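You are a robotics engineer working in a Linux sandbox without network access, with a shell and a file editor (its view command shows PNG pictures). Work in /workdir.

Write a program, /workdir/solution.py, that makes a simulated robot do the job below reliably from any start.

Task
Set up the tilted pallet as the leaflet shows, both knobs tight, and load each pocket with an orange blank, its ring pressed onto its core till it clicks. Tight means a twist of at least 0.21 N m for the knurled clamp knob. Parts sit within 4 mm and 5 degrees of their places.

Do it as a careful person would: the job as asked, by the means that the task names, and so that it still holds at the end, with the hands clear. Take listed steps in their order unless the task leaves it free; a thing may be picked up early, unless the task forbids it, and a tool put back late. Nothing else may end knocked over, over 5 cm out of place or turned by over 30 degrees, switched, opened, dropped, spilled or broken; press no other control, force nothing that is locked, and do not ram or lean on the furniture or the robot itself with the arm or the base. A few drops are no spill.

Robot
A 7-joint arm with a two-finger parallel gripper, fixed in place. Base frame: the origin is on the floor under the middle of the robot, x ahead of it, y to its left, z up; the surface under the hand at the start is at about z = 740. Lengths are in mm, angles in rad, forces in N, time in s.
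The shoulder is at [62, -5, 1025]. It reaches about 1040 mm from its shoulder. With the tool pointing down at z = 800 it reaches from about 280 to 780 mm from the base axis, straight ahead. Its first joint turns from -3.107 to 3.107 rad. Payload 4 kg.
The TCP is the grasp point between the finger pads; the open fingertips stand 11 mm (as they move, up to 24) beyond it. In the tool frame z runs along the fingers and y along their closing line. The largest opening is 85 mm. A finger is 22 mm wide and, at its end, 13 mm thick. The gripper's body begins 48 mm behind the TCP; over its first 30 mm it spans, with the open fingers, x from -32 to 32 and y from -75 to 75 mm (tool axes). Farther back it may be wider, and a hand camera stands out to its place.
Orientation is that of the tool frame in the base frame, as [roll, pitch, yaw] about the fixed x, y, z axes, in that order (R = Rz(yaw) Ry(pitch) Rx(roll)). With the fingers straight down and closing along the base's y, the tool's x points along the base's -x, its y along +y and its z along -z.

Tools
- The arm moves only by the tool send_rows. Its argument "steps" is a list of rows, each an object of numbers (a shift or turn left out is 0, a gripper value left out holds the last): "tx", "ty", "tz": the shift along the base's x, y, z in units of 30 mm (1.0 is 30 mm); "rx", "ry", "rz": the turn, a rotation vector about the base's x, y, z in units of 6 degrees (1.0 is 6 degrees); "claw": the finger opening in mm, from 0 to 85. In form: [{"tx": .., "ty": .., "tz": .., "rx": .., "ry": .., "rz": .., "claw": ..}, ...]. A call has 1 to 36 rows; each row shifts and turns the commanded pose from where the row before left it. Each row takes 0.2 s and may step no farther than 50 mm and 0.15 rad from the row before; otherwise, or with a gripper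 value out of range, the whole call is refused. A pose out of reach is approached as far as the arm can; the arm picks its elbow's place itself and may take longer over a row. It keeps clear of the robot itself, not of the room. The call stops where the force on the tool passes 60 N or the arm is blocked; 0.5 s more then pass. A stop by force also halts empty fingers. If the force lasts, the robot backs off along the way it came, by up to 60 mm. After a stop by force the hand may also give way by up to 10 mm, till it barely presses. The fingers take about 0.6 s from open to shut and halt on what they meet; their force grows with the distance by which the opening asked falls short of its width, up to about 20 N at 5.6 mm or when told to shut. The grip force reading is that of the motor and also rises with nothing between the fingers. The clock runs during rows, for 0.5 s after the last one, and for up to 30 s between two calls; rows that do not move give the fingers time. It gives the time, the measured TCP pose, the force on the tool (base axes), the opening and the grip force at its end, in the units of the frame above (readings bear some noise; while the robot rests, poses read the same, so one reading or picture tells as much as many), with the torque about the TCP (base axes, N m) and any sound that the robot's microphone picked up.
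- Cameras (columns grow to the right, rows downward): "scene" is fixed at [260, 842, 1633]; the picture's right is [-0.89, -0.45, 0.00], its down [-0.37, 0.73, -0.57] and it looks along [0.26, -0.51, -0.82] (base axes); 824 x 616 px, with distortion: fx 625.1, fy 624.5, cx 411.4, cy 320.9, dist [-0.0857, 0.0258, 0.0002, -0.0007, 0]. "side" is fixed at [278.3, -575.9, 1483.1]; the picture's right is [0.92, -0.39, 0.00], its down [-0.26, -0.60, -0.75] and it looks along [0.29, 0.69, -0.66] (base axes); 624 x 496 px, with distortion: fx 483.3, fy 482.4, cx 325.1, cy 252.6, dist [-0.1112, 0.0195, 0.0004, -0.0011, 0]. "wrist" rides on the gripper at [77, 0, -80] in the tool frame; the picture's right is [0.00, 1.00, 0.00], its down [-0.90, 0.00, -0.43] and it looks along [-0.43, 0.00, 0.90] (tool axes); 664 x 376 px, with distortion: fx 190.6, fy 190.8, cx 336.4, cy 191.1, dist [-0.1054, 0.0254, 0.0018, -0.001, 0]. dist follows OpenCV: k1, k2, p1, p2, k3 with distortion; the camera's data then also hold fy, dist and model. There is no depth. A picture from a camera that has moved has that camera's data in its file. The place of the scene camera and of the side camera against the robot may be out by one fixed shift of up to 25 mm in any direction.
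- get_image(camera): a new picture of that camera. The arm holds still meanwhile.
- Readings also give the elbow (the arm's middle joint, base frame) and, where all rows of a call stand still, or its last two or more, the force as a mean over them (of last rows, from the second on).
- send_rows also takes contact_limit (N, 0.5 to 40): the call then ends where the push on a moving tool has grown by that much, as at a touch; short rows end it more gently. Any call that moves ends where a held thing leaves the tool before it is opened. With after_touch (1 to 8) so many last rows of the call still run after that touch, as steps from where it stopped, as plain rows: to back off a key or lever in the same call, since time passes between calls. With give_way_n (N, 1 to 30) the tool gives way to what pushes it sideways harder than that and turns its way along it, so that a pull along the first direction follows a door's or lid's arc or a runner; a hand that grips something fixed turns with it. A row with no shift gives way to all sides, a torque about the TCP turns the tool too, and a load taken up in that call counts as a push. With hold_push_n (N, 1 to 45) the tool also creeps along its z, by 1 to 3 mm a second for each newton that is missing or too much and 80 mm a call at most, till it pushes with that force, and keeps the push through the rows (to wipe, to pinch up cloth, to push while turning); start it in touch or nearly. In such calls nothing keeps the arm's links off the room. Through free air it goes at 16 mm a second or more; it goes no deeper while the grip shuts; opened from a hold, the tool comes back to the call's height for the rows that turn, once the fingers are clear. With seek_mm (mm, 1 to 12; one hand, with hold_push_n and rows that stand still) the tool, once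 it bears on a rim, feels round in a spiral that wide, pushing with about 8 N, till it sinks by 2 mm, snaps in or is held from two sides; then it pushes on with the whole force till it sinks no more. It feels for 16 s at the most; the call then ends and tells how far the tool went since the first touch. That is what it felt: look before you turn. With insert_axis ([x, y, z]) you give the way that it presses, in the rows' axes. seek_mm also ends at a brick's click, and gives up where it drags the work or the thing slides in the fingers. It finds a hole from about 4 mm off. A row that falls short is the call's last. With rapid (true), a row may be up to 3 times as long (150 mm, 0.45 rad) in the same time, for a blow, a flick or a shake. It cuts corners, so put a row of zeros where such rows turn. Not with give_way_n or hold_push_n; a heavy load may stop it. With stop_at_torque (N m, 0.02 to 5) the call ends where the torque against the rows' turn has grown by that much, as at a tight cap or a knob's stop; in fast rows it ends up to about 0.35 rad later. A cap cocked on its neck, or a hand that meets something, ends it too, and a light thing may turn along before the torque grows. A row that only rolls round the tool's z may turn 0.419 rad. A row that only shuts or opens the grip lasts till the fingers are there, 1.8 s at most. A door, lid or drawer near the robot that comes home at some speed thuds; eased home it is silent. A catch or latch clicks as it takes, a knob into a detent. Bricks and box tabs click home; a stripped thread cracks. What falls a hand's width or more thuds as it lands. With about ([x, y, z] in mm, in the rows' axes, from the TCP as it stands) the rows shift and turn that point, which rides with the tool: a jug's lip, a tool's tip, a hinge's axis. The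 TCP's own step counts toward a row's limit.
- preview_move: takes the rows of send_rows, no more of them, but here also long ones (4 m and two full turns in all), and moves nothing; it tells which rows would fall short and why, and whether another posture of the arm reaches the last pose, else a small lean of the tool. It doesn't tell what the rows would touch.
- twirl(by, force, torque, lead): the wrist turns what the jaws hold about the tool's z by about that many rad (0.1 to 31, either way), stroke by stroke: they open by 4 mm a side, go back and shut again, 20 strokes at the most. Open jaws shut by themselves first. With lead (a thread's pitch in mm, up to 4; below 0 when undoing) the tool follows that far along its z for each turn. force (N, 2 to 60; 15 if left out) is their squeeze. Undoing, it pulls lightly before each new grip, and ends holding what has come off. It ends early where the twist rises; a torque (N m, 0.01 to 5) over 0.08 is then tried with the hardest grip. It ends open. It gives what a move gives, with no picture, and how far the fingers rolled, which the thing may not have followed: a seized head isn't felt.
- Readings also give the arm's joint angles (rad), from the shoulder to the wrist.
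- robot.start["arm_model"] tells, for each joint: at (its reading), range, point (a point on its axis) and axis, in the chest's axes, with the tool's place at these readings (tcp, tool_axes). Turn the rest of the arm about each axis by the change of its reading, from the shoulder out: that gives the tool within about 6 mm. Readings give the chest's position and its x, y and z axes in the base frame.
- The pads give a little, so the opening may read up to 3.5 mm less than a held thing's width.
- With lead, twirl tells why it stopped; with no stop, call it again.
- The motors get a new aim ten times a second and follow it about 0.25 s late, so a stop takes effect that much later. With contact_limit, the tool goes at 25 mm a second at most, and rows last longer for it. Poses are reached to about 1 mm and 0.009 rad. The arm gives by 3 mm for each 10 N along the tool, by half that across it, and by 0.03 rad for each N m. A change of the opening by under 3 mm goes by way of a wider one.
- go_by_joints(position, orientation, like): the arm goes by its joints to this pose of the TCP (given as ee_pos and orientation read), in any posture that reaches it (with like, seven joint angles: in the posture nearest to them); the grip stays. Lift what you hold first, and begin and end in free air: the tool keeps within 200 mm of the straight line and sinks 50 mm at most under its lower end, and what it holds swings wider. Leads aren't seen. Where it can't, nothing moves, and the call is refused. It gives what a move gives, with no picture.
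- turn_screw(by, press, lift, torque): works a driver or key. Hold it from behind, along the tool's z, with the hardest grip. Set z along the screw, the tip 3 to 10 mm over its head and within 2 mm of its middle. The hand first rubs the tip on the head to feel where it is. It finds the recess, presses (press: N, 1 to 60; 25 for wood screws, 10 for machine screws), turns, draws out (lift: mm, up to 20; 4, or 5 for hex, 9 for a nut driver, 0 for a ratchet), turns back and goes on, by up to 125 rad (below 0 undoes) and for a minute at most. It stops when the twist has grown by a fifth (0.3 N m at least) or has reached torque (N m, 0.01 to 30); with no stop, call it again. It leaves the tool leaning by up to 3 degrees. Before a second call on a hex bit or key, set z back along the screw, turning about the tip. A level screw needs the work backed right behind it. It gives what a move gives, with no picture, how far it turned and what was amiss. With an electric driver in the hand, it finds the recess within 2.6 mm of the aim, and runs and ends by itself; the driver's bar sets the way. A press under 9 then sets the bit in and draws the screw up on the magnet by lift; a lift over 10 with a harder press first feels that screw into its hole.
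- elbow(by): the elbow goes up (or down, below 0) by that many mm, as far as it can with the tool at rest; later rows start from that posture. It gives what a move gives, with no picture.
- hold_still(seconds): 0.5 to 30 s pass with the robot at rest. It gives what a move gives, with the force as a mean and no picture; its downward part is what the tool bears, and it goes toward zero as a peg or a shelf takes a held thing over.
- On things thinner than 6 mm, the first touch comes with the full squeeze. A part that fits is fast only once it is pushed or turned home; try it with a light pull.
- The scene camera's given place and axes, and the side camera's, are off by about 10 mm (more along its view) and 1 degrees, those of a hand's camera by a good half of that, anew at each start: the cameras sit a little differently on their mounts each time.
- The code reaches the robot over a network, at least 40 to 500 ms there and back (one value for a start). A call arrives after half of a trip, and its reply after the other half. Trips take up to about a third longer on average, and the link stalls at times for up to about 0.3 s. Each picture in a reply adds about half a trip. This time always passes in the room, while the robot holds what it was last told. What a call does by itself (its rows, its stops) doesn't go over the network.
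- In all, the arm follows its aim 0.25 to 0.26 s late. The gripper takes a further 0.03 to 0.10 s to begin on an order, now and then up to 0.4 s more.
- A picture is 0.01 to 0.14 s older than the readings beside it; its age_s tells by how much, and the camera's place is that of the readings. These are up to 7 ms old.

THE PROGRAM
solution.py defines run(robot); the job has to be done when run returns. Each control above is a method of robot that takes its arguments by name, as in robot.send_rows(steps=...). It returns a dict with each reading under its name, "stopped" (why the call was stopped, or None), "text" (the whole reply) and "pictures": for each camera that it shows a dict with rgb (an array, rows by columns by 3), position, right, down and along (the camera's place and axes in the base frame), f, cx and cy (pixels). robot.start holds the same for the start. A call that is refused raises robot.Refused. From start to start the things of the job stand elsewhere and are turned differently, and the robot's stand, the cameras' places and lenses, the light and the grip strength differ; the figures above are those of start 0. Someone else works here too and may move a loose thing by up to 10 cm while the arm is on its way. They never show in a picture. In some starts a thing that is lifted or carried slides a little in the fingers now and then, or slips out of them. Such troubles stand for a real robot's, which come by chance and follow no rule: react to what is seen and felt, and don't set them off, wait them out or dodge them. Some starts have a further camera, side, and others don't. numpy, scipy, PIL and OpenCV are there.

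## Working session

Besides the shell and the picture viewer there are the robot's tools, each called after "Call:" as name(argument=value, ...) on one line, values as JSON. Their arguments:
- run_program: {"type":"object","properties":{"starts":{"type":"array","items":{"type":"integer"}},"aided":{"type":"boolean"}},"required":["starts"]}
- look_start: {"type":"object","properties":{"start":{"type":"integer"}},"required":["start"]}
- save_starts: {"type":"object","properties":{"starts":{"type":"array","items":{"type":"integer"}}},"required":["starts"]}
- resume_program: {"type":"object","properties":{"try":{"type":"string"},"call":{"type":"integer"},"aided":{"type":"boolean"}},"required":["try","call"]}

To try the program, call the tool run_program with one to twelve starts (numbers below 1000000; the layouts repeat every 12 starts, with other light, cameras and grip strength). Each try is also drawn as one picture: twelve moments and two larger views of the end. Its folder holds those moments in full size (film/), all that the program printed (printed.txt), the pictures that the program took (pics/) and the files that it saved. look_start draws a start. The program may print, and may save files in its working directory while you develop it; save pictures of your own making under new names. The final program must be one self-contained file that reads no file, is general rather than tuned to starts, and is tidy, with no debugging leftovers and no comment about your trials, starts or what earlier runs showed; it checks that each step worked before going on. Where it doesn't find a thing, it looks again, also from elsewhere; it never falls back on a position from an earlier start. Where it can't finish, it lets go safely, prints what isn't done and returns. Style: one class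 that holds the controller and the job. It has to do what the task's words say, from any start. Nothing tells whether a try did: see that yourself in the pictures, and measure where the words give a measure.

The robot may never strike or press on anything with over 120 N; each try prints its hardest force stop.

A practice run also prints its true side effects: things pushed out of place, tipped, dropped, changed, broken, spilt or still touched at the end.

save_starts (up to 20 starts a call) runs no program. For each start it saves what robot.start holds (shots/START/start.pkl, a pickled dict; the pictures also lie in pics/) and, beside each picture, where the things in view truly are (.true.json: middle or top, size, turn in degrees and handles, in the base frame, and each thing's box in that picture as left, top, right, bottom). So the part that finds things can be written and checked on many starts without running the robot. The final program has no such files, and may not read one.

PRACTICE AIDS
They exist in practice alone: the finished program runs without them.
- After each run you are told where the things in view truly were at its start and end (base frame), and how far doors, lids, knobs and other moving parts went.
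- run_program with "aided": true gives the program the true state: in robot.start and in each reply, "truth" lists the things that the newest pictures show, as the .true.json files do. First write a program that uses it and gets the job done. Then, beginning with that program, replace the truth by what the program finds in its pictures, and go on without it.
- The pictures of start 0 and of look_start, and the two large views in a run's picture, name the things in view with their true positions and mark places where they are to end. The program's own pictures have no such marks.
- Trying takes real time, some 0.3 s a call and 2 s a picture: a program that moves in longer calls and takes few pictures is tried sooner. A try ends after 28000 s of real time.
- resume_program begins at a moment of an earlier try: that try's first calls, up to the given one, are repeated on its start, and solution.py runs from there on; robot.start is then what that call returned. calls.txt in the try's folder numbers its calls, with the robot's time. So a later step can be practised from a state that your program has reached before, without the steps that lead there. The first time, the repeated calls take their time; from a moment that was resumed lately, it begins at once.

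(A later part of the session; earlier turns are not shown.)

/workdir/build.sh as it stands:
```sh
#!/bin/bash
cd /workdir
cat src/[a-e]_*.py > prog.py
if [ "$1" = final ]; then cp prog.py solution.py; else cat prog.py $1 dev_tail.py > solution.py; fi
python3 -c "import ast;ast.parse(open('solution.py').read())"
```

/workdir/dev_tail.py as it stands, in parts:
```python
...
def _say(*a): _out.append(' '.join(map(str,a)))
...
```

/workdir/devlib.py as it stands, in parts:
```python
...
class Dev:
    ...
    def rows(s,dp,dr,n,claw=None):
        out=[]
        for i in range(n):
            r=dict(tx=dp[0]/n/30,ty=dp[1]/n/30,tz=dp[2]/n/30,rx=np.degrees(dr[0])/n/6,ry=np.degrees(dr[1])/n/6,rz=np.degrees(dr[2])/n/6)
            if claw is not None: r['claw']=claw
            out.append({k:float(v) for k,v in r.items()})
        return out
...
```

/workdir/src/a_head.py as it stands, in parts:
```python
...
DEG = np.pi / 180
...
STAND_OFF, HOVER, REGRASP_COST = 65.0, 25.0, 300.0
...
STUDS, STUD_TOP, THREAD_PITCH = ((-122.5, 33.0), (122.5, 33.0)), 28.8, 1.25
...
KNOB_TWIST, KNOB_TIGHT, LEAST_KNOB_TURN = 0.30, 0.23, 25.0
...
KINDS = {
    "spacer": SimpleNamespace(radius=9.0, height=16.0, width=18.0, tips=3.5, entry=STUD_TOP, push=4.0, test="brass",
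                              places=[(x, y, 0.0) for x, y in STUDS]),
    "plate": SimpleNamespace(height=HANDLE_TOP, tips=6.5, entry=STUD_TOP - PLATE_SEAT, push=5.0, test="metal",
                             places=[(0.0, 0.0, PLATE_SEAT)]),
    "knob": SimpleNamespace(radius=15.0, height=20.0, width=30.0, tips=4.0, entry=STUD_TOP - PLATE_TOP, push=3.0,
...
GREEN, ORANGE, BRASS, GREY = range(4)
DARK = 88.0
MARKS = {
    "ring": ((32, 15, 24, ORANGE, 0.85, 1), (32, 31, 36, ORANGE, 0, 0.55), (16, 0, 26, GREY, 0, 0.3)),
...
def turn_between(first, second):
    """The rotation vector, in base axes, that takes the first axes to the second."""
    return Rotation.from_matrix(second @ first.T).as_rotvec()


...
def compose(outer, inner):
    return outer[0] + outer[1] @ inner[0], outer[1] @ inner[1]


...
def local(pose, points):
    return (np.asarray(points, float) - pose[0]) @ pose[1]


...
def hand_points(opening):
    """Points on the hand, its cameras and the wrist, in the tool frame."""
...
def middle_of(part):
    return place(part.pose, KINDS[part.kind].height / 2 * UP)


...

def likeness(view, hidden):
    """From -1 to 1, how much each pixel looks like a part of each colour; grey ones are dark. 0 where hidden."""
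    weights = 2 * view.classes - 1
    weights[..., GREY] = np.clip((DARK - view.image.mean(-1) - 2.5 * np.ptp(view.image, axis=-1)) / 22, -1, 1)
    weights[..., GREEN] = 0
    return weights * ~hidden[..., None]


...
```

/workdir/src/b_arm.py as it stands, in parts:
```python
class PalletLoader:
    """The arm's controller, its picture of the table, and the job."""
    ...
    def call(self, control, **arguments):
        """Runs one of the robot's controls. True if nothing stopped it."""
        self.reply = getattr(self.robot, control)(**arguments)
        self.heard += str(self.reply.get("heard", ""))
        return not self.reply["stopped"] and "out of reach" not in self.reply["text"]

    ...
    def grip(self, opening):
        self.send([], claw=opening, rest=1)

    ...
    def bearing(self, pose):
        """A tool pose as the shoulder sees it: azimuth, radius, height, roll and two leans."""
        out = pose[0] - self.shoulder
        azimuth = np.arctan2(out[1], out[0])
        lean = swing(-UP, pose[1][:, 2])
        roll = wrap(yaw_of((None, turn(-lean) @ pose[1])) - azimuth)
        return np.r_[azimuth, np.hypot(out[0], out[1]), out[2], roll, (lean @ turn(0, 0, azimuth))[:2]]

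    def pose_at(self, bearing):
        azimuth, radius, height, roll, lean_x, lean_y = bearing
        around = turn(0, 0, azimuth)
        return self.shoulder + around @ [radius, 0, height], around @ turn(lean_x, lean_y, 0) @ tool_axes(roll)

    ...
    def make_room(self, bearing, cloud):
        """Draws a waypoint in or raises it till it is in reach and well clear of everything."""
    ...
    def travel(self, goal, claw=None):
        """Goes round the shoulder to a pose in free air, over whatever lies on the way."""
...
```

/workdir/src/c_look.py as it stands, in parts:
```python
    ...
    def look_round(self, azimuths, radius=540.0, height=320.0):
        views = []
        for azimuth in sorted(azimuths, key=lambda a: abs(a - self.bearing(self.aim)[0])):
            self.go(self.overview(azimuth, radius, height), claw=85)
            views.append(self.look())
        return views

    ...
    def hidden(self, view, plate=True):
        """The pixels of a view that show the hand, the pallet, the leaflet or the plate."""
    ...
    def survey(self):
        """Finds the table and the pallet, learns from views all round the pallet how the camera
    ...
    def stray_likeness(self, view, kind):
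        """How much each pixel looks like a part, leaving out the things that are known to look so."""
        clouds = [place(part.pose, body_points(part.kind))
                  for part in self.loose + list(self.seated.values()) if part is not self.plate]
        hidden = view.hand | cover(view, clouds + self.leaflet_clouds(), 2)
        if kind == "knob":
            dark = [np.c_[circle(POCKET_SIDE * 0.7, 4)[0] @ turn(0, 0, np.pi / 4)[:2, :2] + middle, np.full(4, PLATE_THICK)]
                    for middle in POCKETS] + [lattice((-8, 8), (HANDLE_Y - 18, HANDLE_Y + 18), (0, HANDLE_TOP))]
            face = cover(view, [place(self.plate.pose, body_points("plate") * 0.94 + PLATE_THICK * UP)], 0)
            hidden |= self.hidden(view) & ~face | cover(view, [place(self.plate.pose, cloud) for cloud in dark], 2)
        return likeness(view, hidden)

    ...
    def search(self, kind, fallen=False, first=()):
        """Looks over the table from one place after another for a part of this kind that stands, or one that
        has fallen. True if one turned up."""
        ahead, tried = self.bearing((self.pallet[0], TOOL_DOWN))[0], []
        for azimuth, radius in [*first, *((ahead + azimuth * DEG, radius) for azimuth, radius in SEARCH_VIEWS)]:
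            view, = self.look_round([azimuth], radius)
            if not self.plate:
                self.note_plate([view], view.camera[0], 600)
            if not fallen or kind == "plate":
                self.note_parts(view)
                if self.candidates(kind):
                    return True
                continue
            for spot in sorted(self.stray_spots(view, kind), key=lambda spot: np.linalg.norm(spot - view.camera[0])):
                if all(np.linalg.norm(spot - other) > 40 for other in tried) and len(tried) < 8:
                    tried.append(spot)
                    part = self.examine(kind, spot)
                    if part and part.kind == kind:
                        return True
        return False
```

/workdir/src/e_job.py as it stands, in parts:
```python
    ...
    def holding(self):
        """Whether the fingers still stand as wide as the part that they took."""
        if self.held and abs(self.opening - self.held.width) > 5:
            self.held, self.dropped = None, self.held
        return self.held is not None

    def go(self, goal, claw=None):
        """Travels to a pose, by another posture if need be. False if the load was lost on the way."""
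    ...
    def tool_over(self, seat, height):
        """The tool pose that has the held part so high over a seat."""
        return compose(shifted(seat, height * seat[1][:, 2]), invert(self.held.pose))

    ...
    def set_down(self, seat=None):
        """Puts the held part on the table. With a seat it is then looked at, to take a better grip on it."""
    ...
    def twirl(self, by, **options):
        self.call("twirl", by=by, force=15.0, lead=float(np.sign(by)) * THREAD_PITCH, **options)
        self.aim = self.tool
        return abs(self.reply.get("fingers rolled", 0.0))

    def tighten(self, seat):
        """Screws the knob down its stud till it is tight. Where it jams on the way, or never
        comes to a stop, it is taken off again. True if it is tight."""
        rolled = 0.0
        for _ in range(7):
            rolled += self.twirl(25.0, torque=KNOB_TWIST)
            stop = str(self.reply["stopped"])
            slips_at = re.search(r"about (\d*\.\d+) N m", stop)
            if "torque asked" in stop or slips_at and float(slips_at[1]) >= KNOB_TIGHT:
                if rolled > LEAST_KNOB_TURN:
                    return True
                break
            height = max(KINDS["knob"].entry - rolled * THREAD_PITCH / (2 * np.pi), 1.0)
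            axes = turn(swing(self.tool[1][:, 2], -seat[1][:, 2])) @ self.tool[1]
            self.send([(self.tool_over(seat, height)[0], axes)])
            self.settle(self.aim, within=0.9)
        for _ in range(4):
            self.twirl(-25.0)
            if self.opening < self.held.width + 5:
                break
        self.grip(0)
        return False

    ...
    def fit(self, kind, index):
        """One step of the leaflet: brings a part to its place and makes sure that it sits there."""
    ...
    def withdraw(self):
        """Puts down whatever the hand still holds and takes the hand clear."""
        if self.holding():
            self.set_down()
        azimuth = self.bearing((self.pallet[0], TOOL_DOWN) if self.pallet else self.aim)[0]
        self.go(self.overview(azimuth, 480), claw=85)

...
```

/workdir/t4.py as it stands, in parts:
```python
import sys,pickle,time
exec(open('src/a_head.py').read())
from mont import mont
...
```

```bash
cd /workdir && cat off.py && python3 - <<'E'
import re
p='src/a_head.py'; s=open(p).read()
s=s.replace('''DARK = 88.0
''','''KNOB_SHADE, CORE_SHADE = 88.0, 125.0
''')
s=s.replace('''def likeness(view, hidden):
    """From -1 to 1, how much each pixel looks like a part of each colour; grey ones are dark. 0 where hidden."""
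    weights = 2 * view.classes - 1
    weights[..., GREY] = np.clip((DARK - view.image.mean(-1) - 2.5 * np.ptp(view.image, axis=-1)) / 22, -1, 1)''','''def likeness(view, hidden, shade):
    """From -1 to 1, how much each pixel looks like a part of each colour; grey counts below a shade. 0 where hidden."""
    weights = 2 * view.classes - 1
    darkness = (shade - view.image.mean(-1) - 2.5 * np.ptp(view.image, axis=-1)) / 22
    weights[..., GREY] = np.clip(darkness, -1, 1) if shade == KNOB_SHADE else np.minimum(np.clip(darkness, -1, 1), weights[..., GREY])''')
open(p,'w').write(s)
p='src/c_look.py'; s=open(p).read()
s=s.replace("return likeness(view, hidden)","return likeness(view, hidden, KNOB_SHADE if kind == \"knob\" else CORE_SHADE)")
open(p,'w').write(s)
E
./build.sh && time python3 t25.py strays.pkl
```

```text
import pickle,time,glob,sys
from prog import *
import prog
from mont import mont
np.set_printoptions(precision=2,suppress=True,linewidth=170)
NAMES={'brass spacer':'spacer','orange cored blank':'core','knurled clamp knob':'knob','orange blank ring':'ring','pocket plate':'plate','leaflet':'leaflet'}
def loadlog(run): return pickle.load(open(glob.glob(f'/workdir/runs/{run}*/log.pkl')[0],'rb'))
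def newjob(log):
    class R: start=log[0][2]; Refused=RuntimeError
    return PalletLoader(R)
def views_of(log,j,which=None):
    V=[]; last=log[0][2]; n=0
    for i,(name,kw,r,_) in enumerate(log):
        if name=='get_image':
            if which is None or n in which:
                j.reply=last
                v=j.aim_camera(make_view(r['pictures']['wrist'],j.tool,j.opening)); v.truth=r.get('truth'); v.call=i; V.append(v)
            n+=1
        elif 'ee_pos' in r: last=r
    return V
def truth_of(V):
    T={}
    for v in V:
        for t in v.truth or []: T[(NAMES[t['name']],round(t['centre'][0]/15),round(t['centre'][1]/15))]=t
    return [(k[0],np.array(t['centre']),t['yaw']) for k,t in T.items()]
def show(v,mask=None,pts=None,s=1,label=None):
    im=np.clip(v.image[:,:,::-1],0,255).astype(np.uint8).copy()
    im=cv2.resize(im,None,fx=s,fy=s,interpolation=cv2.INTER_CUBIC)
    if mask is not None:
        cs,_=cv2.findContours(cv2.resize(mask.astype(np.uint8),None,fx=s,fy=s),cv2.RETR_LIST,cv2.CHAIN_APPROX_NONE); cv2.drawContours(im,cs,-1,(255,0,255),1)
    if pts is not None:
        for p in project(v,pts):
            if abs(p).max()<2000: cv2.circle(im,(int(((p[0]+.5)*s-.5)*16),int(((p[1]+.5)*s-.5)*16)),12,(0,255,255),-1,cv2.LINE_AA,4)
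    if label: cv2.putText(im,str(label),(3,12),0,0.45,(0,255,255),1)
    return im
def wallpts(v,pose,walls):
    return np.vstack([place(pose,silhouette(w,local(pose,v.camera[0]))[0]) for w in walls])
def state_at(run,call,log=None):
    log=log or loadlog(run); S=pickle.load(open(glob.glob(f'/workdir/runs/{run}*/states.pkl')[0],'rb'))
    s=[x for x in S if x[0]<=call][-1]; j=newjob(log); j.__dict__.update(pickle.loads(s[3]))
    j.reply=[l[2] for l in log[:call] if 'ee_pos' in l[2]][-1]
    v=None
    if log[call][0]=='get_image':
        v=j.aim_camera(make_view(log[call][2]['pictures']['wrist'],j.tool,j.opening)); v.truth=log[call][2].get('truth')
    return j,v,s[2]
def changes(run):
    log=loadlog(run)
    for i,(n,kw,r,_) in enumerate(log):
        if 'left the tool' in str(r.get('stopped')):
            print(run,i,r['ee_pos'],[l for l in r['text'].split('\n') if 'heard' in l])
            prev={(t['name'],tuple(t['centre'])) for t in log[i-1][2].get('truth',[])}
            for k in (i,i+1,i+2):
                print('   ',k,[(NAMES[t['name']],t['centre'],t['tilt']) for t in log[k][2].get('truth',[]) if (t['name'],tuple(t['centre'])) not in prev])
0 spacer true 17 spots 1 rank 0 d 2 | 0.2s 3.2s spacer tilt 21 err [-1.1 -0.3  0.1] sc 1.31 
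1 spacer true 17 spots 3 rank 2 d 5 | 0.2s 3.4s spacer tilt 20 err [-1.  -1.   0.3] sc 1.29 
2 spacer true 17 spots 12 rank 0 d 5 | 0.1s 3.4s spacer tilt 19 err [-1.3 -0.   0.2] sc 1.25 
3 spacer true 17 spots 7 rank 0 d 5 | 0.2s 3.6s spacer tilt 17 err [-1.7  0.   0.4] sc 1.12 
4 knob true 163 spots 1 rank 0 d 201 | 0.2s 3.7s NONE
5 knob true 17 spots 2 rank 1 d 7 | 0.2s 3.9s knob tilt 166 err [-0.2 -0.5  0. ] sc 0.50 BAD
6 core true 180 spots 1 rank 0 d 9 | 0.2s 7.9s core tilt 180 err [-0.8  0.  -0.6] sc 0.95 
7 core true 180 spots 1 rank 0 d 14 | 0.2s 7.3s core tilt 178 err [-0.4 -0.7 -0. ] sc 0.98 
8 core true 66 spots 1 rank 0 d 15 | 0.1s 5.7s core tilt 67 err [0.1 0.6 0.5] sc 1.18 
9 core true 40 spots 1 rank 0 d 11 | 0.1s 6.0s core tilt 41 err [-1.  -0.6 -0.1] sc 0.63 
10 knob true 180 spots 2 rank 1 d 2 | 0.1s 2.9s knob tilt 168 err [-0.8 -0.8  0.2] sc 0.90 BAD
11 knob true 180 spots 2 rank 1 d 2 | 0.1s 2.9s knob tilt 179 err [-0.6 -0.3 -1.2] sc 0.99 
12 core true 90 spots 1 rank 0 d 9 | 0.1s 5.7s core tilt 95 err [ 0.2  0.6 -0.8] sc 0.80 
13 core true 23 spots 1 rank 0 d 13 | 0.1s 7.0s core tilt 24 err [-0.1 -0.2  0.1] sc 1.33 
14 core true 90 spots 1 rank 0 d 8 | 0.2s 7.0s core tilt 93 err [-0.2 -0.8  0. ] sc 0.92 
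15 core true 90 spots 1 rank 0 d 11 | 0.2s 7.4s core tilt 99 err [-0.8 -2.1 -0.2] sc 0.33 BAD
16 core true 0 spots 1 rank 0 d 40 | 0.1s 7.5s NONE
17 knob true 17 spots 2 rank 1 d 7 | 0.2s 4.1s NONE
18 knob true 180 spots 3 rank 2 d 2 | 0.2s 3.5s knob tilt 179 err [ 0.2 -0.6 -2.2] sc 0.69 
19 core true 90 spots 1 rank 0 d 12 | 0.2s 6.4s core tilt 94 err [ 0.1 -1.  -0.2] sc 1.12 
20 core true 69 spots 1 rank 0 d 15 | 0.1s 7.9s core tilt 71 err [ 0.1 -0.6  1. ] sc 0.98 
21 spacer true 90 spots 3 rank 2 d 3 | 0.2s 2.6s spacer tilt 89 err [ 0.5  0.  -0.3] sc 0.85 
22 spacer true 80 spots 1 rank 0 d 5 | 0.1s 2.8s spacer tilt 77 err [-0.6 -0.1 -0.2] sc 1.27 
23 knob true 128 spots 1 rank 0 d 202 | 0.2s 2.9s NONE
24 knob true 180 spots 2 rank 1 d 3 | 0.1s 2.8s knob tilt 171 err [-0.4  0.5 -0.3] sc 0.78 BAD
25 core true 180 spots 1 rank 0 d 9 | 0.1s 6.3s core tilt 177 err [-1.6 -0.3 -1.7] sc 0.87 
26 core true 180 spots 1 rank 0 d 8 | 0.2s 6.1s core tilt 176 err [-1.8 -0.  -2. ] sc 0.87 BAD
27 core true 90 spots 1 rank 0 d 9 | 0.2s 7.0s core tilt 94 err [ 0.1  1.6 -0.3] sc 0.50 
28 core true 90 spots 1 rank 0 d 10 | 0.1s 6.0s core tilt 95 err [-1.3 -0.1 -1.5] sc 0.71 
29 knob true 77 spots 1 rank 0 d 274 | 0.1s 3.0s NONE
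30 knob true 163 spots 1 rank 0 d 229 | 0.1s 2.9s NONE
31 core true 90 spots 1 rank 0 d 8 | 0.1s 6.3s core tilt 95 err [ 1.   0.7 -0. ] sc 0.97 
32 core true 90 spots 1 rank 0 d 8 | 0.1s 7.1s core tilt 93 err [ 0.4  0.7 -0.5] sc 0.85 
33 core true 90 spots 1 rank 0 d 8 | 0.1s 6.1s core tilt 94 err [ 0.9  0.9 -0.3] sc 1.01 
34 core true 22 spots 1 rank 0 d 8 | 0.1s 6.4s core tilt 24 err [1.4 0.4 1.1] sc 0.61 
35 knob true 78 spots 2 rank 1 d 211 | 0.1s 3.0s NONE
36 knob true 163 spots 1 rank 0 d 220 | 0.2s 3.3s NONE
37 ring true 180 spots 1 rank 0 d 6 | 0.2s 6.4s ring tilt 175 err [0.6 0.6 2.1] sc 0.88 
real	1m47.061s
user	3m18.397s
sys	0m2.318s
```

```bash
cd /workdir && python3 - <<'E'
p='src/a_head.py'; s=open(p).read()
s=s.replace('''    darkness = (shade - view.image.mean(-1) - 2.5 * np.ptp(view.image, axis=-1)) / 22
    weights[..., GREY] = np.clip(darkness, -1, 1) if shade == KNOB_SHADE else np.minimum(np.clip(darkness, -1, 1), weights[..., GREY])''','''    dark = np.clip((shade - view.image.mean(-1) - 2.5 * np.ptp(view.image, axis=-1)) / 22, -1, 1)
    weights[..., GREY] = dark if shade == KNOB_SHADE else np.minimum(dark, weights[..., GREY])''')
open(p,'w').write(s)
p='src/c_look.py'; s=open(p).read()
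s=s.replace("view, = self.look_round([azimuth], radius)\n","view, = self.look_round([azimuth], np.clip(radius, 400, 720))\n")
open(p,'w').write(s)
p='src/e_job.py'; s=open(p).read()
s=s.replace("self.twirl(-25.0)","self.twirl(-25.0, torque=2 * KNOB_TWIST)")
open(p,'w').write(s)
E
cat > drop2.py <<'E'

def _tight(self, seat):
    self.call("twirl", by=6.0, force=15.0, torque=KNOB_TWIST, lead=THREAD_PITCH); self.aim=self.tool
    return True
PalletLoader.tighten=_tight
_NM={'spacer':'brass spacer','core':'orange cored blank','knob':'knurled clamp knob','ring':'orange blank ring','plate':'pocket plate'}
def _drop_travel(self,goal,frac):
    got=[]; send=self.send
    self.send=lambda path,*a,**k: got.append(path) or True
    self.travel(goal); del self.send
    path=got[0]; k=max(1,min(len(path),int(frac*len(path))+1)); rows=[]; last=self.aim
    for n,pose in enumerate(path[:k+2]):
        shift,spin=pose[0]-last[0],turn_between(last[1],pose[1]); c=int(max(np.linalg.norm(shift)/28,np.linalg.norm(spin)/.14))+1
        for _ in range(c): rows.append(dict(zip(("tx","ty","tz","rx","ry","rz"),(np.r_[shift/30,spin/(6*DEG)]/c).tolist())))
        if n==k-1: rows[-1]['claw']=self.held.width+14
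        if n==k-1: at=compose(pose,self.held.pose)
        last=pose
    for f in range(0,len(rows),36): self.call('send_rows',steps=rows[f:f+36])
    self.aim=self.tool; return at
_seat_held=PalletLoader.seat_held; _MODE=[None]; _RNG=[None]
def _seat(self,seat):
    mode,_MODE[0]=_MODE[0],None; rng=_RNG[0]; kind=self.held.kind
    if mode is None: return _seat_held(self,seat)
    if mode=='tilt':
        b=self.bearing(self.aim); b[2]+=25; b[4:]=(0,-rng.uniform(50,65)*DEG); b[3]=0; b[1]=max(b[1],560)
        self.make_room(b,hand_points(85)); self.go(self.pose_at(b))
        if not self.held: return False
        at=compose(self.tool,self.held.pose); self.grip(self.held.width+14)
    else: at=_drop_travel(self,self.tool_over(seat,KINDS[kind].entry+HOVER),rng.random()*mode)
    _say('DROP',len(self.robot.log),kind,mode,'at',at[0],'local',local(self.pallet,at[0]))
    self.holding(); return False
PalletLoader.seat_held=_seat
_examine=PalletLoader.examine
def _exam(self,kind,near):
    r=_examine(self,kind,near)
    T=[t for t in self.robot.log[-1][2].get('truth',[]) if 'centre' in t]
    t=min(T,key=lambda t:np.linalg.norm(t['centre']-near),default=None)
    if t: _say('     truth',t['name'],t['centre'],'tilt',t['tilt'],'err',middle_of(r)-t['centre'] if r else None)
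    return r
PalletLoader.examine=_exam
def _drop_run(self):
    self.survey(); rng=_RNG[0]=np.random.default_rng(int(abs(self.mount[0][0])*1e4))
    for kind,index,mode in _PLAN(rng):
        if kind=='ring' and ('core',index) not in self.seated: continue
        _MODE[0]=mode
        try: self.fit(kind,index)
        except RuntimeError as e:
            _say('NOFIT',e); self.dropped=None
            if kind in('spacer','plate'): break
            if self.holding(): self.set_down()
    self.withdraw()
_PLAN=lambda r:[('spacer',0,'tilt'),('spacer',1,1.0 if r.random()<.5 else None),('plate',0,None),('knob',0,'tilt' if r.random()<.5 else 0.4),('knob',1,None),('core',0,'tilt'),('core',1,0.6),('ring',0,'tilt'),('ring',1,0.6)]
PalletLoader.run=_drop_run
E
./build.sh drop2.py
```

```text
(no output)
```

Call:
run_program(starts=[24,25,26,27,28,29], aided=true)

```text
start 24: the program ran to its end; ended at 1074 s after 444 calls; force stops 0; side effects: none; picture: runs/015_start24/film.png
truly, at the start (base frame, mm): pocket plate middle [624.0, 567.0, 754.0], turned -75.0 degrees; brass spacer middle [503.0, 153.0, 748.0], turned 5.0 degrees; brass spacer middle [674.0, -17.0, 748.0], turned 161.0 degrees; orange cored blank middle [500.0, 218.0, 766.0], turned 179.0 degrees; orange cored blank middle [769.0, -60.0, 766.0], turned 77.0 degrees; orange cored blank middle [473.0, -151.0, 766.0], turned 56.0 degrees; orange cored blank middle [510.0, 37.0, 766.0], turned -170.0 degrees; orange cored blank middle [798.0, 150.0, 766.0], turned -177.0 degrees; knurled clamp knob middle [490.0, 344.0, 750.0], turned 133.0 degrees; knurled clamp knob middle [463.0, 290.0, 750.0], turned 7.0 degrees; orange blank ring middle [745.0, -148.0, 756.0], turned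 -125.0 degrees; orange blank ring middle [587.0, -47.0, 756.0], turned -71.0 degrees; orange blank ring middle [725.0, -283.0, 756.0], turned 33.0 degrees; orange blank ring middle [617.0, -213.0, 756.0], turned 158.0 degrees; orange blank ring middle [470.0, -241.0, 756.0], turned 8.0 degrees
truly, at the end (base frame, mm): pocket plate middle [642.0, 200.0, 811.0], turned -90.0 degrees; brass spacer middle [679.0, 77.0, 800.0], turned -71.0 degrees; brass spacer middle [679.0, 323.0, 799.0], turned 58.0 degrees; orange cored blank middle [500.0, 218.0, 766.0], turned 179.0 degrees; orange cored blank middle [769.0, -60.0, 766.0], turned 77.0 degrees; orange cored blank middle [473.0, -151.0, 766.0], turned 56.0 degrees; orange cored blank middle [510.0, 37.0, 766.0], turned -170.0 degrees; orange cored blank middle [798.0, 150.0, 766.0], turned -177.0 degrees; knurled clamp knob middle [509.0, 461.0, 755.0], turned 46.0 degrees; knurled clamp knob middle [463.0, 290.0, 750.0], turned 7.0 degrees; orange blank ring middle [745.0, -148.0, 756.0], turned -125.0 degrees; orange blank ring middle [587.0, -47.0, 756.0], turned -71.0 degrees; orange blank ring middle [725.0, -283.0, 756.0], turned 33.0 degrees; orange blank ring middle [617.0, -213.0, 756.0], turned 158.0 degrees; orange blank ring middle [470.0, -241.0, 756.0], turned 8.0 degrees
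append((name,kw,r,_tm.time()-t))
                    ~^^^^^^
    return self._answer()
           ~~~~~~~~~~~~^^
Refused: it found no way there; nothing moved

calls 444 real 869 in calls 720 seated 3

start 25: the program ran to its end; ended at 114 s after 46 calls; force stops 0; side effects: none; picture: runs/015_start25/film.png
truly, at the start (base frame, mm): pocket plate middle [101.0, 613.0, 754.0], turned -123.0 degrees; brass spacer middle [124.0, 368.0, 748.0], turned -42.0 degrees; brass spacer middle [265.0, 335.0, 748.0], turned 15.0 degrees; orange cored blank middle [558.0, -50.0, 766.0], turned 100.0 degrees; orange cored blank middle [534.0, 226.0, 766.0], turned 9.0 degrees; orange cored blank middle [634.0, -7.0, 766.0], turned 43.0 degrees; orange cored blank middle [767.0, 3.0, 766.0], turned -110.0 degrees; orange cored blank middle [808.0, 188.0, 766.0], turned -55.0 degrees; knurled clamp knob middle [281.0, 236.0, 750.0], turned 103.0 degrees; knurled clamp knob middle [552.0, 393.0, 750.0], turned -116.0 degrees; orange blank ring middle [568.0, 84.0, 756.0], turned -62.0 degrees; orange blank ring middle [758.0, 322.0, 756.0], turned -155.0 degrees; orange blank ring middle [699.0, 218.0, 756.0], turned -179.0 degrees; orange blank ring middle [733.0, 122.0, 756.0], turned 165.0 degrees; orange blank ring middle [388.0, 125.0, 756.0], turned 41.0 degrees
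truly, at the end (base frame, mm): pocket plate middle [101.0, 613.0, 754.0], turned -123.0 degrees; brass spacer middle [124.0, 368.0, 748.0], turned -42.0 degrees; brass spacer middle [297.0, 392.0, 772.0], turned 45.0 degrees; orange cored blank middle [558.0, -50.0, 766.0], turned 100.0 degrees; orange cored blank middle [534.0, 226.0, 766.0], turned 9.0 degrees; orange cored blank middle [634.0, -7.0, 766.0], turned 43.0 degrees; orange cored blank middle [767.0, 3.0, 766.0], turned -110.0 degrees; orange cored blank middle [808.0, 188.0, 766.0], turned -55.0 degrees; knurled clamp knob middle [281.0, 236.0, 750.0], turned 103.0 degrees; knurled clamp knob middle [552.0, 393.0, 750.0], turned -116.0 degrees; orange blank ring middle [568.0, 84.0, 756.0], turned -62.0 degrees; orange blank ring middle [758.0, 322.0, 756.0], turned -155.0 degrees; orange blank ring middle [699.0, 218.0, 756.0], turned -179.0 degrees; orange blank ring middle [733.0, 122.0, 756.0], turned 165.0 degrees; orange blank ring middle [388.0, 125.0, 756.0], turned 41.0 degrees; leaflet middle [574.0, 641.0, 873.0], turned -35.0 degrees
calls 47 real 102 in calls 87 seated 0

start 26: the program ran to its end; ended at 124 s after 47 calls; force stops 0; side effects: none; picture: runs/015_start26/film.png
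truly, at the start (base frame, mm): pocket plate middle [543.0, 538.0, 754.0], turned -5.0 degrees; brass spacer middle [358.0, 150.0, 748.0], turned 150.0 degrees; brass spacer middle [473.0, -31.0, 748.0], turned 54.0 degrees; orange cored blank middle [338.0, -135.0, 766.0], turned 100.0 degrees; orange cored blank middle [424.0, 81.0, 766.0], turned -50.0 degrees; orange cored blank middle [483.0, -274.0, 766.0], turned 89.0 degrees; orange cored blank middle [799.0, -46.0, 766.0], turned -100.0 degrees; orange cored blank middle [681.0, -95.0, 766.0], turned -50.0 degrees; knurled clamp knob middle [425.0, 360.0, 750.0], turned 45.0 degrees; knurled clamp knob middle [341.0, 236.0, 750.0], turned -59.0 degrees; orange blank ring middle [386.0, -252.0, 756.0], turned -22.0 degrees; orange blank ring middle [556.0, -74.0, 756.0], turned -108.0 degrees; orange blank ring middle [644.0, -191.0, 756.0], turned -178.0 degrees; orange blank ring middle [502.0, -177.0, 756.0], turned -169.0 degrees; orange blank ring middle [702.0, -274.0, 756.0], turned 23.0 degrees
truly, at the end (base frame, mm): pocket plate middle [543.0, 538.0, 754.0], turned -5.0 degrees; brass spacer middle [358.0, 150.0, 748.0], turned 150.0 degrees; brass spacer middle [519.0, -19.0, 749.0], turned 78.0 degrees; orange cored blank middle [338.0, -135.0, 766.0], turned 100.0 degrees; orange cored blank middle [424.0, 81.0, 766.0], turned -50.0 degrees; orange cored blank middle [483.0, -274.0, 766.0], turned 89.0 degrees; orange cored blank middle [799.0, -46.0, 766.0], turned -100.0 degrees; orange cored blank middle [681.0, -95.0, 766.0], turned -50.0 degrees; knurled clamp knob middle [425.0, 360.0, 750.0], turned 45.0 degrees; knurled clamp knob middle [341.0, 236.0, 750.0], turned -59.0 degrees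; orange blank ring middle [386.0, -252.0, 756.0], turned -22.0 degrees; orange blank ring middle [556.0, -74.0, 756.0], turned -108.0 degrees; orange blank ring middle [644.0, -191.0, 756.0], turned -178.0 degrees; orange blank ring middle [502.0, -177.0, 756.0], turned -169.0 degrees; orange blank ring middle [702.0, -274.0, 756.0], turned 23.0 degrees
calls 48 real 102 in calls 88 seated 0

start 27: the program ran to its end; ended at 116 s after 47 calls; force stops 0; side effects: none; picture: runs/015_start27/film.png
truly, at the start (base frame, mm): pocket plate middle [139.0, 651.0, 754.0], turned -97.0 degrees; brass spacer middle [229.0, 481.0, 748.0], turned 119.0 degrees; brass spacer middle [332.0, 558.0, 748.0], turned -69.0 degrees; orange cored blank middle [453.0, 111.0, 766.0], turned 77.0 degrees; orange cored blank middle [655.0, 275.0, 766.0], turned 133.0 degrees; orange cored blank middle [635.0, 50.0, 766.0], turned -154.0 degrees; orange cored blank middle [659.0, 154.0, 766.0], turned 8.0 degrees; orange cored blank middle [711.0, 359.0, 766.0], turned 167.0 degrees; knurled clamp knob middle [329.0, 308.0, 750.0], turned -140.0 degrees; knurled clamp knob middle [431.0, 252.0, 750.0], turned 26.0 degrees; orange blank ring middle [533.0, 30.0, 756.0], turned -157.0 degrees; orange blank ring middle [544.0, 170.0, 756.0], turned 87.0 degrees; orange blank ring middle [512.0, 528.0, 756.0], turned -76.0 degrees; orange blank ring middle [771.0, 62.0, 756.0], turned 2.0 degrees; orange blank ring middle [770.0, 235.0, 756.0], turned -161.0 degrees
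truly, at the end (base frame, mm): pocket plate middle [139.0, 651.0, 754.0], turned -97.0 degrees; brass spacer middle [214.0, 435.0, 748.0], turned -100.0 degrees; brass spacer middle [332.0, 558.0, 748.0], turned -69.0 degrees; orange cored blank middle [453.0, 111.0, 766.0], turned 77.0 degrees; orange cored blank middle [655.0, 275.0, 766.0], turned 133.0 degrees; orange cored blank middle [635.0, 50.0, 766.0], turned -154.0 degrees; orange cored blank middle [659.0, 154.0, 766.0], turned 8.0 degrees; orange cored blank middle [711.0, 359.0, 766.0], turned 167.0 degrees; knurled clamp knob middle [329.0, 308.0, 750.0], turned -140.0 degrees; knurled clamp knob middle [431.0, 252.0, 750.0], turned 26.0 degrees; orange blank ring middle [533.0, 30.0, 756.0], turned -157.0 degrees; orange blank ring middle [544.0, 170.0, 756.0], turned 87.0 degrees; orange blank ring middle [512.0, 528.0, 756.0], turned -76.0 degrees; orange blank ring middle [771.0, 62.0, 756.0], turned 2.0 degrees; orange blank ring middle [770.0, 235.0, 756.0], turned -161.0 degrees
calls 48 real 111 in calls 87 seated 0

start 28: the program ran to its end; ended at 803 s after 323 calls; force stops 0; side effects: none; picture: runs/015_start28/film.png
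truly, at the start (base frame, mm): pocket plate middle [148.0, 733.0, 754.0], turned -21.0 degrees; brass spacer middle [480.0, 558.0, 748.0], turned -89.0 degrees; brass spacer middle [528.0, 543.0, 748.0], turned 107.0 degrees; orange cored blank middle [209.0, 464.0, 766.0], turned 139.0 degrees; orange cored blank middle [599.0, 224.0, 766.0], turned 10.0 degrees; orange cored blank middle [699.0, 187.0, 766.0], turned 142.0 degrees; orange cored blank middle [831.0, 310.0, 766.0], turned 2.0 degrees; orange cored blank middle [602.0, 446.0, 766.0], turned -159.0 degrees; knurled clamp knob middle [292.0, 326.0, 750.0], turned 108.0 degrees; knurled clamp knob middle [251.0, 399.0, 750.0], turned 65.0 degrees; orange blank ring middle [523.0, 55.0, 756.0], turned 71.0 degrees; orange blank ring middle [692.0, 346.0, 756.0], turned 147.0 degrees; orange blank ring middle [620.0, 98.0, 756.0], turned 11.0 degrees; orange blank ring middle [442.0, 152.0, 756.0], turned 105.0 degrees; orange blank ring middle [506.0, 260.0, 756.0], turned -148.0 degrees
truly, at the end (base frame, mm): pocket plate middle [382.0, 453.0, 810.0], turned -45.0 degrees; brass spacer middle [496.0, 394.0, 799.0], turned -87.0 degrees; brass spacer middle [322.0, 566.0, 799.0], turned -167.0 degrees; orange cored blank middle [193.0, 427.0, 766.0], turned 147.0 degrees; orange cored blank middle [369.0, 511.0, 816.0], turned 102.0 degrees; orange cored blank middle [759.0, 203.0, 766.0], turned 144.0 degrees; orange cored blank middle [831.0, 310.0, 766.0], turned 2.0 degrees; orange cored blank middle [602.0, 446.0, 766.0], turned -159.0 degrees; knurled clamp knob middle [350.0, 422.0, 776.0], turned 163.0 degrees; knurled clamp knob middle [251.0, 399.0, 750.0], turned 65.0 degrees; orange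 blank ring middle [523.0, 55.0, 756.0], turned 71.0 degrees; orange blank ring middle [692.0, 346.0, 756.0], turned 147.0 degrees; orange blank ring middle [363.0, 506.0, 842.0], turned 100.0 degrees; orange blank ring middle [442.0, 152.0, 756.0], turned 105.0 degrees; orange blank ring middle [506.0, 260.0, 756.0], turned -148.0 degrees
calls 324 real 655 in calls 554 seated 5

start 29: the program ran to its end; ended at 361 s after 164 calls; force stops 0; side effects: none; picture: runs/015_start29/film.png
truly, at the start (base frame, mm): pocket plate middle [31.0, 681.0, 754.0], turned -147.0 degrees; brass spacer middle [116.0, 564.0, 748.0], turned -127.0 degrees; brass spacer middle [447.0, 593.0, 748.0], turned 49.0 degrees; orange cored blank middle [402.0, 143.0, 766.0], turned -112.0 degrees; orange cored blank middle [723.0, 93.0, 766.0], turned -87.0 degrees; orange cored blank middle [514.0, 110.0, 766.0], turned 65.0 degrees; orange cored blank middle [534.0, 260.0, 766.0], turned 93.0 degrees; orange cored blank middle [572.0, 435.0, 766.0], turned 177.0 degrees; knurled clamp knob middle [80.0, 422.0, 750.0], turned -160.0 degrees; knurled clamp knob middle [438.0, 523.0, 750.0], turned 28.0 degrees; orange blank ring middle [592.0, 54.0, 756.0], turned 125.0 degrees; orange blank ring middle [307.0, 258.0, 756.0], turned -45.0 degrees; orange blank ring middle [756.0, 338.0, 756.0], turned -103.0 degrees; orange blank ring middle [616.0, 154.0, 756.0], turned 159.0 degrees; orange blank ring middle [648.0, 273.0, 756.0], turned 30.0 degrees
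truly, at the end (base frame, mm): pocket plate middle [311.0, 454.0, 811.0], turned -45.0 degrees; brass spacer middle [425.0, 393.0, 799.0], turned -106.0 degrees; brass spacer middle [252.0, 566.0, 799.0], turned 81.0 degrees; orange cored blank middle [402.0, 143.0, 766.0], turned -112.0 degrees; orange cored blank middle [723.0, 93.0, 766.0], turned -87.0 degrees; orange cored blank middle [514.0, 110.0, 766.0], turned 65.0 degrees; orange cored blank middle [534.0, 260.0, 766.0], turned 93.0 degrees; orange cored blank middle [572.0, 435.0, 766.0], turned 177.0 degrees; knurled clamp knob middle [22.0, 573.0, 755.0], turned 93.0 degrees; knurled clamp knob middle [438.0, 523.0, 750.0], turned 28.0 degrees; orange blank ring middle [592.0, 54.0, 756.0], turned 125.0 degrees; orange blank ring middle [307.0, 258.0, 756.0], turned -45.0 degrees; orange blank ring middle [756.0, 338.0, 756.0], turned -103.0 degrees; orange blank ring middle [616.0, 154.0, 756.0], turned 159.0 degrees; orange blank ring middle [648.0, 273.0, 756.0], turned 30.0 degrees
append((name,kw,r,_tm.time()-t))
                    ~^^^^^^
    return self._answer()
           ~~~~~~~~~~~~^^
Refused: it found no way there; nothing moved

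calls 164 real 325 in calls 280 seated 3
```

```bash
cd /workdir && for s in 25 26 27; do echo "#### $s"; cut -c1-220 runs/015_start$s/trace.txt; done; echo; cut -c1-200 runs/015_start29/trace.txt | head -70
```

```text
#### 25
  #1 survey -> None [388.9 389.4 782.1] table 739.9 mount [ -1.3   2.6 -10.7] ['c', 'c', 'c', 'c', 'k', 'k', 'r', 'r', 'r', 'r', 'r', 's', 's']
== fit ('spacer', 0) t 40.3
  #20 see_again spacer[264.8 335.3 740. ] -> spacer[264.9 335.4 739.9] 
  #21 take spacer[264.9 335.4 739.9] -> True lean 0 roll 1 w 18.1 tilt 0 ready True
DROP 27 spacer tilt at [363.1 497.4 837.9] local [-94.6  72.1  36. ]
     #34 send_rows [] [-59.9 -90.8  85.4] w 85.4 None ['out of reach, approached as far as the arm can: ']
     #38 send_rows [] [-57.5 -76.2 133.7] w 85.4 None ['out of reach, approached as far as the arm can: ']
     #42 send_rows [] [-57.4 -75.5 134.9] w 85.4 None ['out of reach, approached as far as the arm can: ']
NOFIT the arm can't get to where it has to be
#### 26
  #1 survey -> None [549.9 199.7 782.4] table 740.3 mount [-0.1 -2.1 -4.3] ['c', 'c', 'c', 'c', 'c', 'k', 'k', 'r', 'r', 'r', 'r', 'r', 's', 's']
== fit ('spacer', 0) t 43.1
  #20 see_again spacer[472.1 -32.  740. ] -> spacer[472.6 -31.4 740.3] 
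  #21 take spacer[472.6 -31.4 740.3] -> True lean 0 roll 4 w 18.1 tilt 0 ready True
DROP 28 spacer tilt at [642.7 -44.  809.9] local [243.6  96.7  -1.2]
     #35 send_rows [] [215.2 -58.1  71.5] w 85.1 None ['out of reach, approached as far as the arm can: ']
     #39 send_rows [] [216.1 -45.3 115.6] w 85.1 None ['out of reach, approached as far as the arm can: ']
     #43 send_rows [] [219.1 -46.  116.9] w 85.1 None ['out of reach, approached as far as the arm can: ']
NOFIT the arm can't get to where it has to be
#### 27
  #1 survey -> None [459.2 388.8 782.4] table 739.9 mount [-0.3 -0.8 -0.2] ['c', 'c', 'c', 'c', 'c', 'k', 'k', 'r', 'r', 'r', 'r', 'r', 's', 's']
== fit ('spacer', 0) t 39.0
  #20 see_again spacer[228.4 480.9 740. ] -> spacer[228.5 480.9 739.9] 
  #21 take spacer[228.5 480.9 739.9] -> True lean 0 roll 49 w 17.9 tilt 0 ready True
DROP 28 spacer tilt at [252.2 550.6 810. ] local [-260.8  -22.3   35.9]
     #35 send_rows [] [-187.6 -164.5  104.9] w 85.3 None ['out of reach, approached as far as the arm can: ']
     #39 send_rows [] [-185.1 -148.5  149.4] w 85.3 None ['out of reach, approached as far as the arm can: ']
     #43 send_rows [] [-185.9 -148.2  151.2] w 85.3 None ['out of reach, approached as far as the arm can: ']
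NOFIT the arm can't get to where it has to be

  #1 survey -> None [318.  459.5 782.3] table 740.1 mount [  3.7   1.1 -10.6] ['c', 'c', 'c', 'c', 'c', 'k', 'k', 'r', 'r', 'r', 'r', 'r', 's', 's']
== fit ('spacer', 0) t 43.6
  #21 see_again spacer[116.  563.9 740. ] -> spacer[116.2 564.3 740.1] 
  #22 take spacer[116.2 564.3 740.1] -> True lean 0 roll 21 w 17.8 tilt 0 ready True
DROP 30 spacer tilt at [119.2 588.3 808.5] local [-231.7  -39.3   39.7]
     truth brass spacer [120.0, 519.0, 748.0] tilt 0 err [-0.3 -0.5  0.1]
  #33 examine spacer -> spacer[119.7 518.5 740.1] near [121.3 516.8 747.3] tilt 0 sc 1.09
  #31 search spacer -> True 
  #30 recover -> None 
  #42 see_again spacer[446.3 592.1 740. ] -> spacer[446.6 592.8 740.1] 
  #43 take spacer[446.6 592.8 740.1] -> True lean 7 roll -12 w 18.0 tilt 0 ready True
  #51 check_hold -> None [ 0.5 -0.1 -0.4  0.   1.2  0. ] share 1.00 n 22
     #58 send_rows ['contact_limit'] [-121.8   31.4   28.6] w 18.0 stopped in row 19: the force on the tool chang []
  #52 insert [253.6 568.4 792. ] -> True at [-0.2  0.4  0.4]
  #62 find_seated spacer -> [253.6 568.4 792. ] [-0.5 -0.3  0. ] share 0.75 n 30
== fit ('spacer', 1) t 139.6
  #63 see_again spacer[119.7 518.5 740.1] -> spacer[120.4 518.8 740.1] 
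  #64 take spacer[120.4 518.8 740.1] -> True lean 0 roll -53 w 18.0 tilt 0 ready True
  #72 check_hold -> None [ 0.1  0.2 -0.9 -0.   0.5 -0. ] share 1.00 n 22
     #78 send_rows ['contact_limit'] [122.2  33.7  28.1] w 18.0 stopped in row 18: the force on the tool chang []
  #73 insert [427.  395.3 792. ] -> True at [-0.1  0.1  0.6]
  #82 find_seated spacer -> [427.  395.3 792. ] [-0.7 -0.3  0. ] share 0.75 n 30
== fit ('plate', 0) t 172.3
  #83 see_again plate[ 30.5 681.6 740. ] -> plate[ 31.  680.9 740.1] 
  #84 take plate[ 31.  680.9 740.1] -> True lean 0 roll -57 w 36.3 tilt 0 ready True
  #92 check_hold -> None [ 0.2 -1.3 -1.2 -0.  -0.1 -0.4] share 0.90 n 120
     #95 send_rows ['contact_limit'] [-0.4 48.2 46.2] w 36.3 stopped in row 11: the force on the tool chang []
  #93 insert [314.7 456.2 797.6] -> True at [-0.4 -0.2  1.6]
  #99 find_seated plate -> [313.6 456.6 797.4] [-1.  -0.5 -0.1] share 0.92 n 170
== fit ('knob', 0) t 204.6
  #100 see_again knob[ 80.3 420.8 740.1] -> knob[ 79.6 421.7 740.1] 
  #101 take knob[ 79.6 421.7 740.1] -> True lean 0 roll 3 w 30.2 tilt 0 ready True
DROP 107 knob tilt at [ 88.  582.1 806.6] local [-249.4  -65.1   45.7]
     truth knurled clamp knob [89.0, 584.0, 755.0] tilt 90 err [-0.6 -0.4 -1.8]
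  #110 examine knob -> knob[ 86.9 593.5 752.9] near [ 88.2 582.1 752.1] tilt 88 sc 0.84
  #108 search knob -> True 
  #107 recover -> None 
  #119 take knob[ 86.9 593.5 752.9] -> True lean 45 roll 12 w 30.0 tilt 88 ready False
     #132 send_rows ['contact_limit'] [-277.  -111.1   23.1] w 30.0 stopped in row 16: the force on the tool chang []
     truth knurled clamp knob [58.0, 576.0, 750.0] tilt 0 err [-0.1 -0.4  2. ]
  #135 examine knob -> knob[ 58.  576.4 762. ] near [ 59.7 575.  750.1] tilt 176 sc 0.98
  #126 set_down [249.6 564.3 810.4] -> None 
  #144 take knob[ 58.  576.4 762. ] -> True lean 45 roll -2 w 29.5 tilt 176 ready False
     #152 send_rows ['contact_limit'] [-300.2 -136.    31.4] w 29.5 stopped in row 15: the force on the tool chang []
     #161 send_rows [] [-265.9 -117.7   96.8] w 85.4 None ['out of reach, approached as far as the arm can: ']
     #162 send_rows [] [-267.9 -117.8  102.4] w 85.4 None ['out of reach, approached as far as the arm can: ']
     #163 send_rows [] [-267.5 -117.4  106.7] w 85.4 None ['out of reach, approached as far as the arm can: ']
Traceback (most recent call last):
  File "solution.py", line 1539, in run
    try: _run(spy)
         ~~~~^^^^^
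  File "solution.py", line 1440, in run
    PalletLoader(robot).run()
    ~~~~~~~~~~~~~~~~~~~~~~~^^
  File "solution.py", line 1486, in _drop_run
    try: self.fit(kind,index)
         ~~~~~~~~^^^^^^^^^^^^
  File "solution.py", line 1523, in g
    r=f(self,*a,**k); d=self.dbg; self.dbg=None
  File "solution.py", line 1396, in fit
    self.set_down(goal)
    ~~~~~~~~~~~~~^^^^^^
  File "solution.py", line 1523, in g
    r=f(self,*a,**k); d=self.dbg; self.dbg=None
  File "solution.py", line 1307, in set_down
    elif seat is not None and not self.examine(held.kind, middle_of(part)):
                                  ~~~~~~~~~~~~^^^^^^^^^^^^^^^^^^^^^^^^^^^^
  File "solution.py", line 1523, in g
    r=f(self,*a,**k); d=self.dbg; self.dbg=None
  File "solution.py", line 1475, in _exam
```

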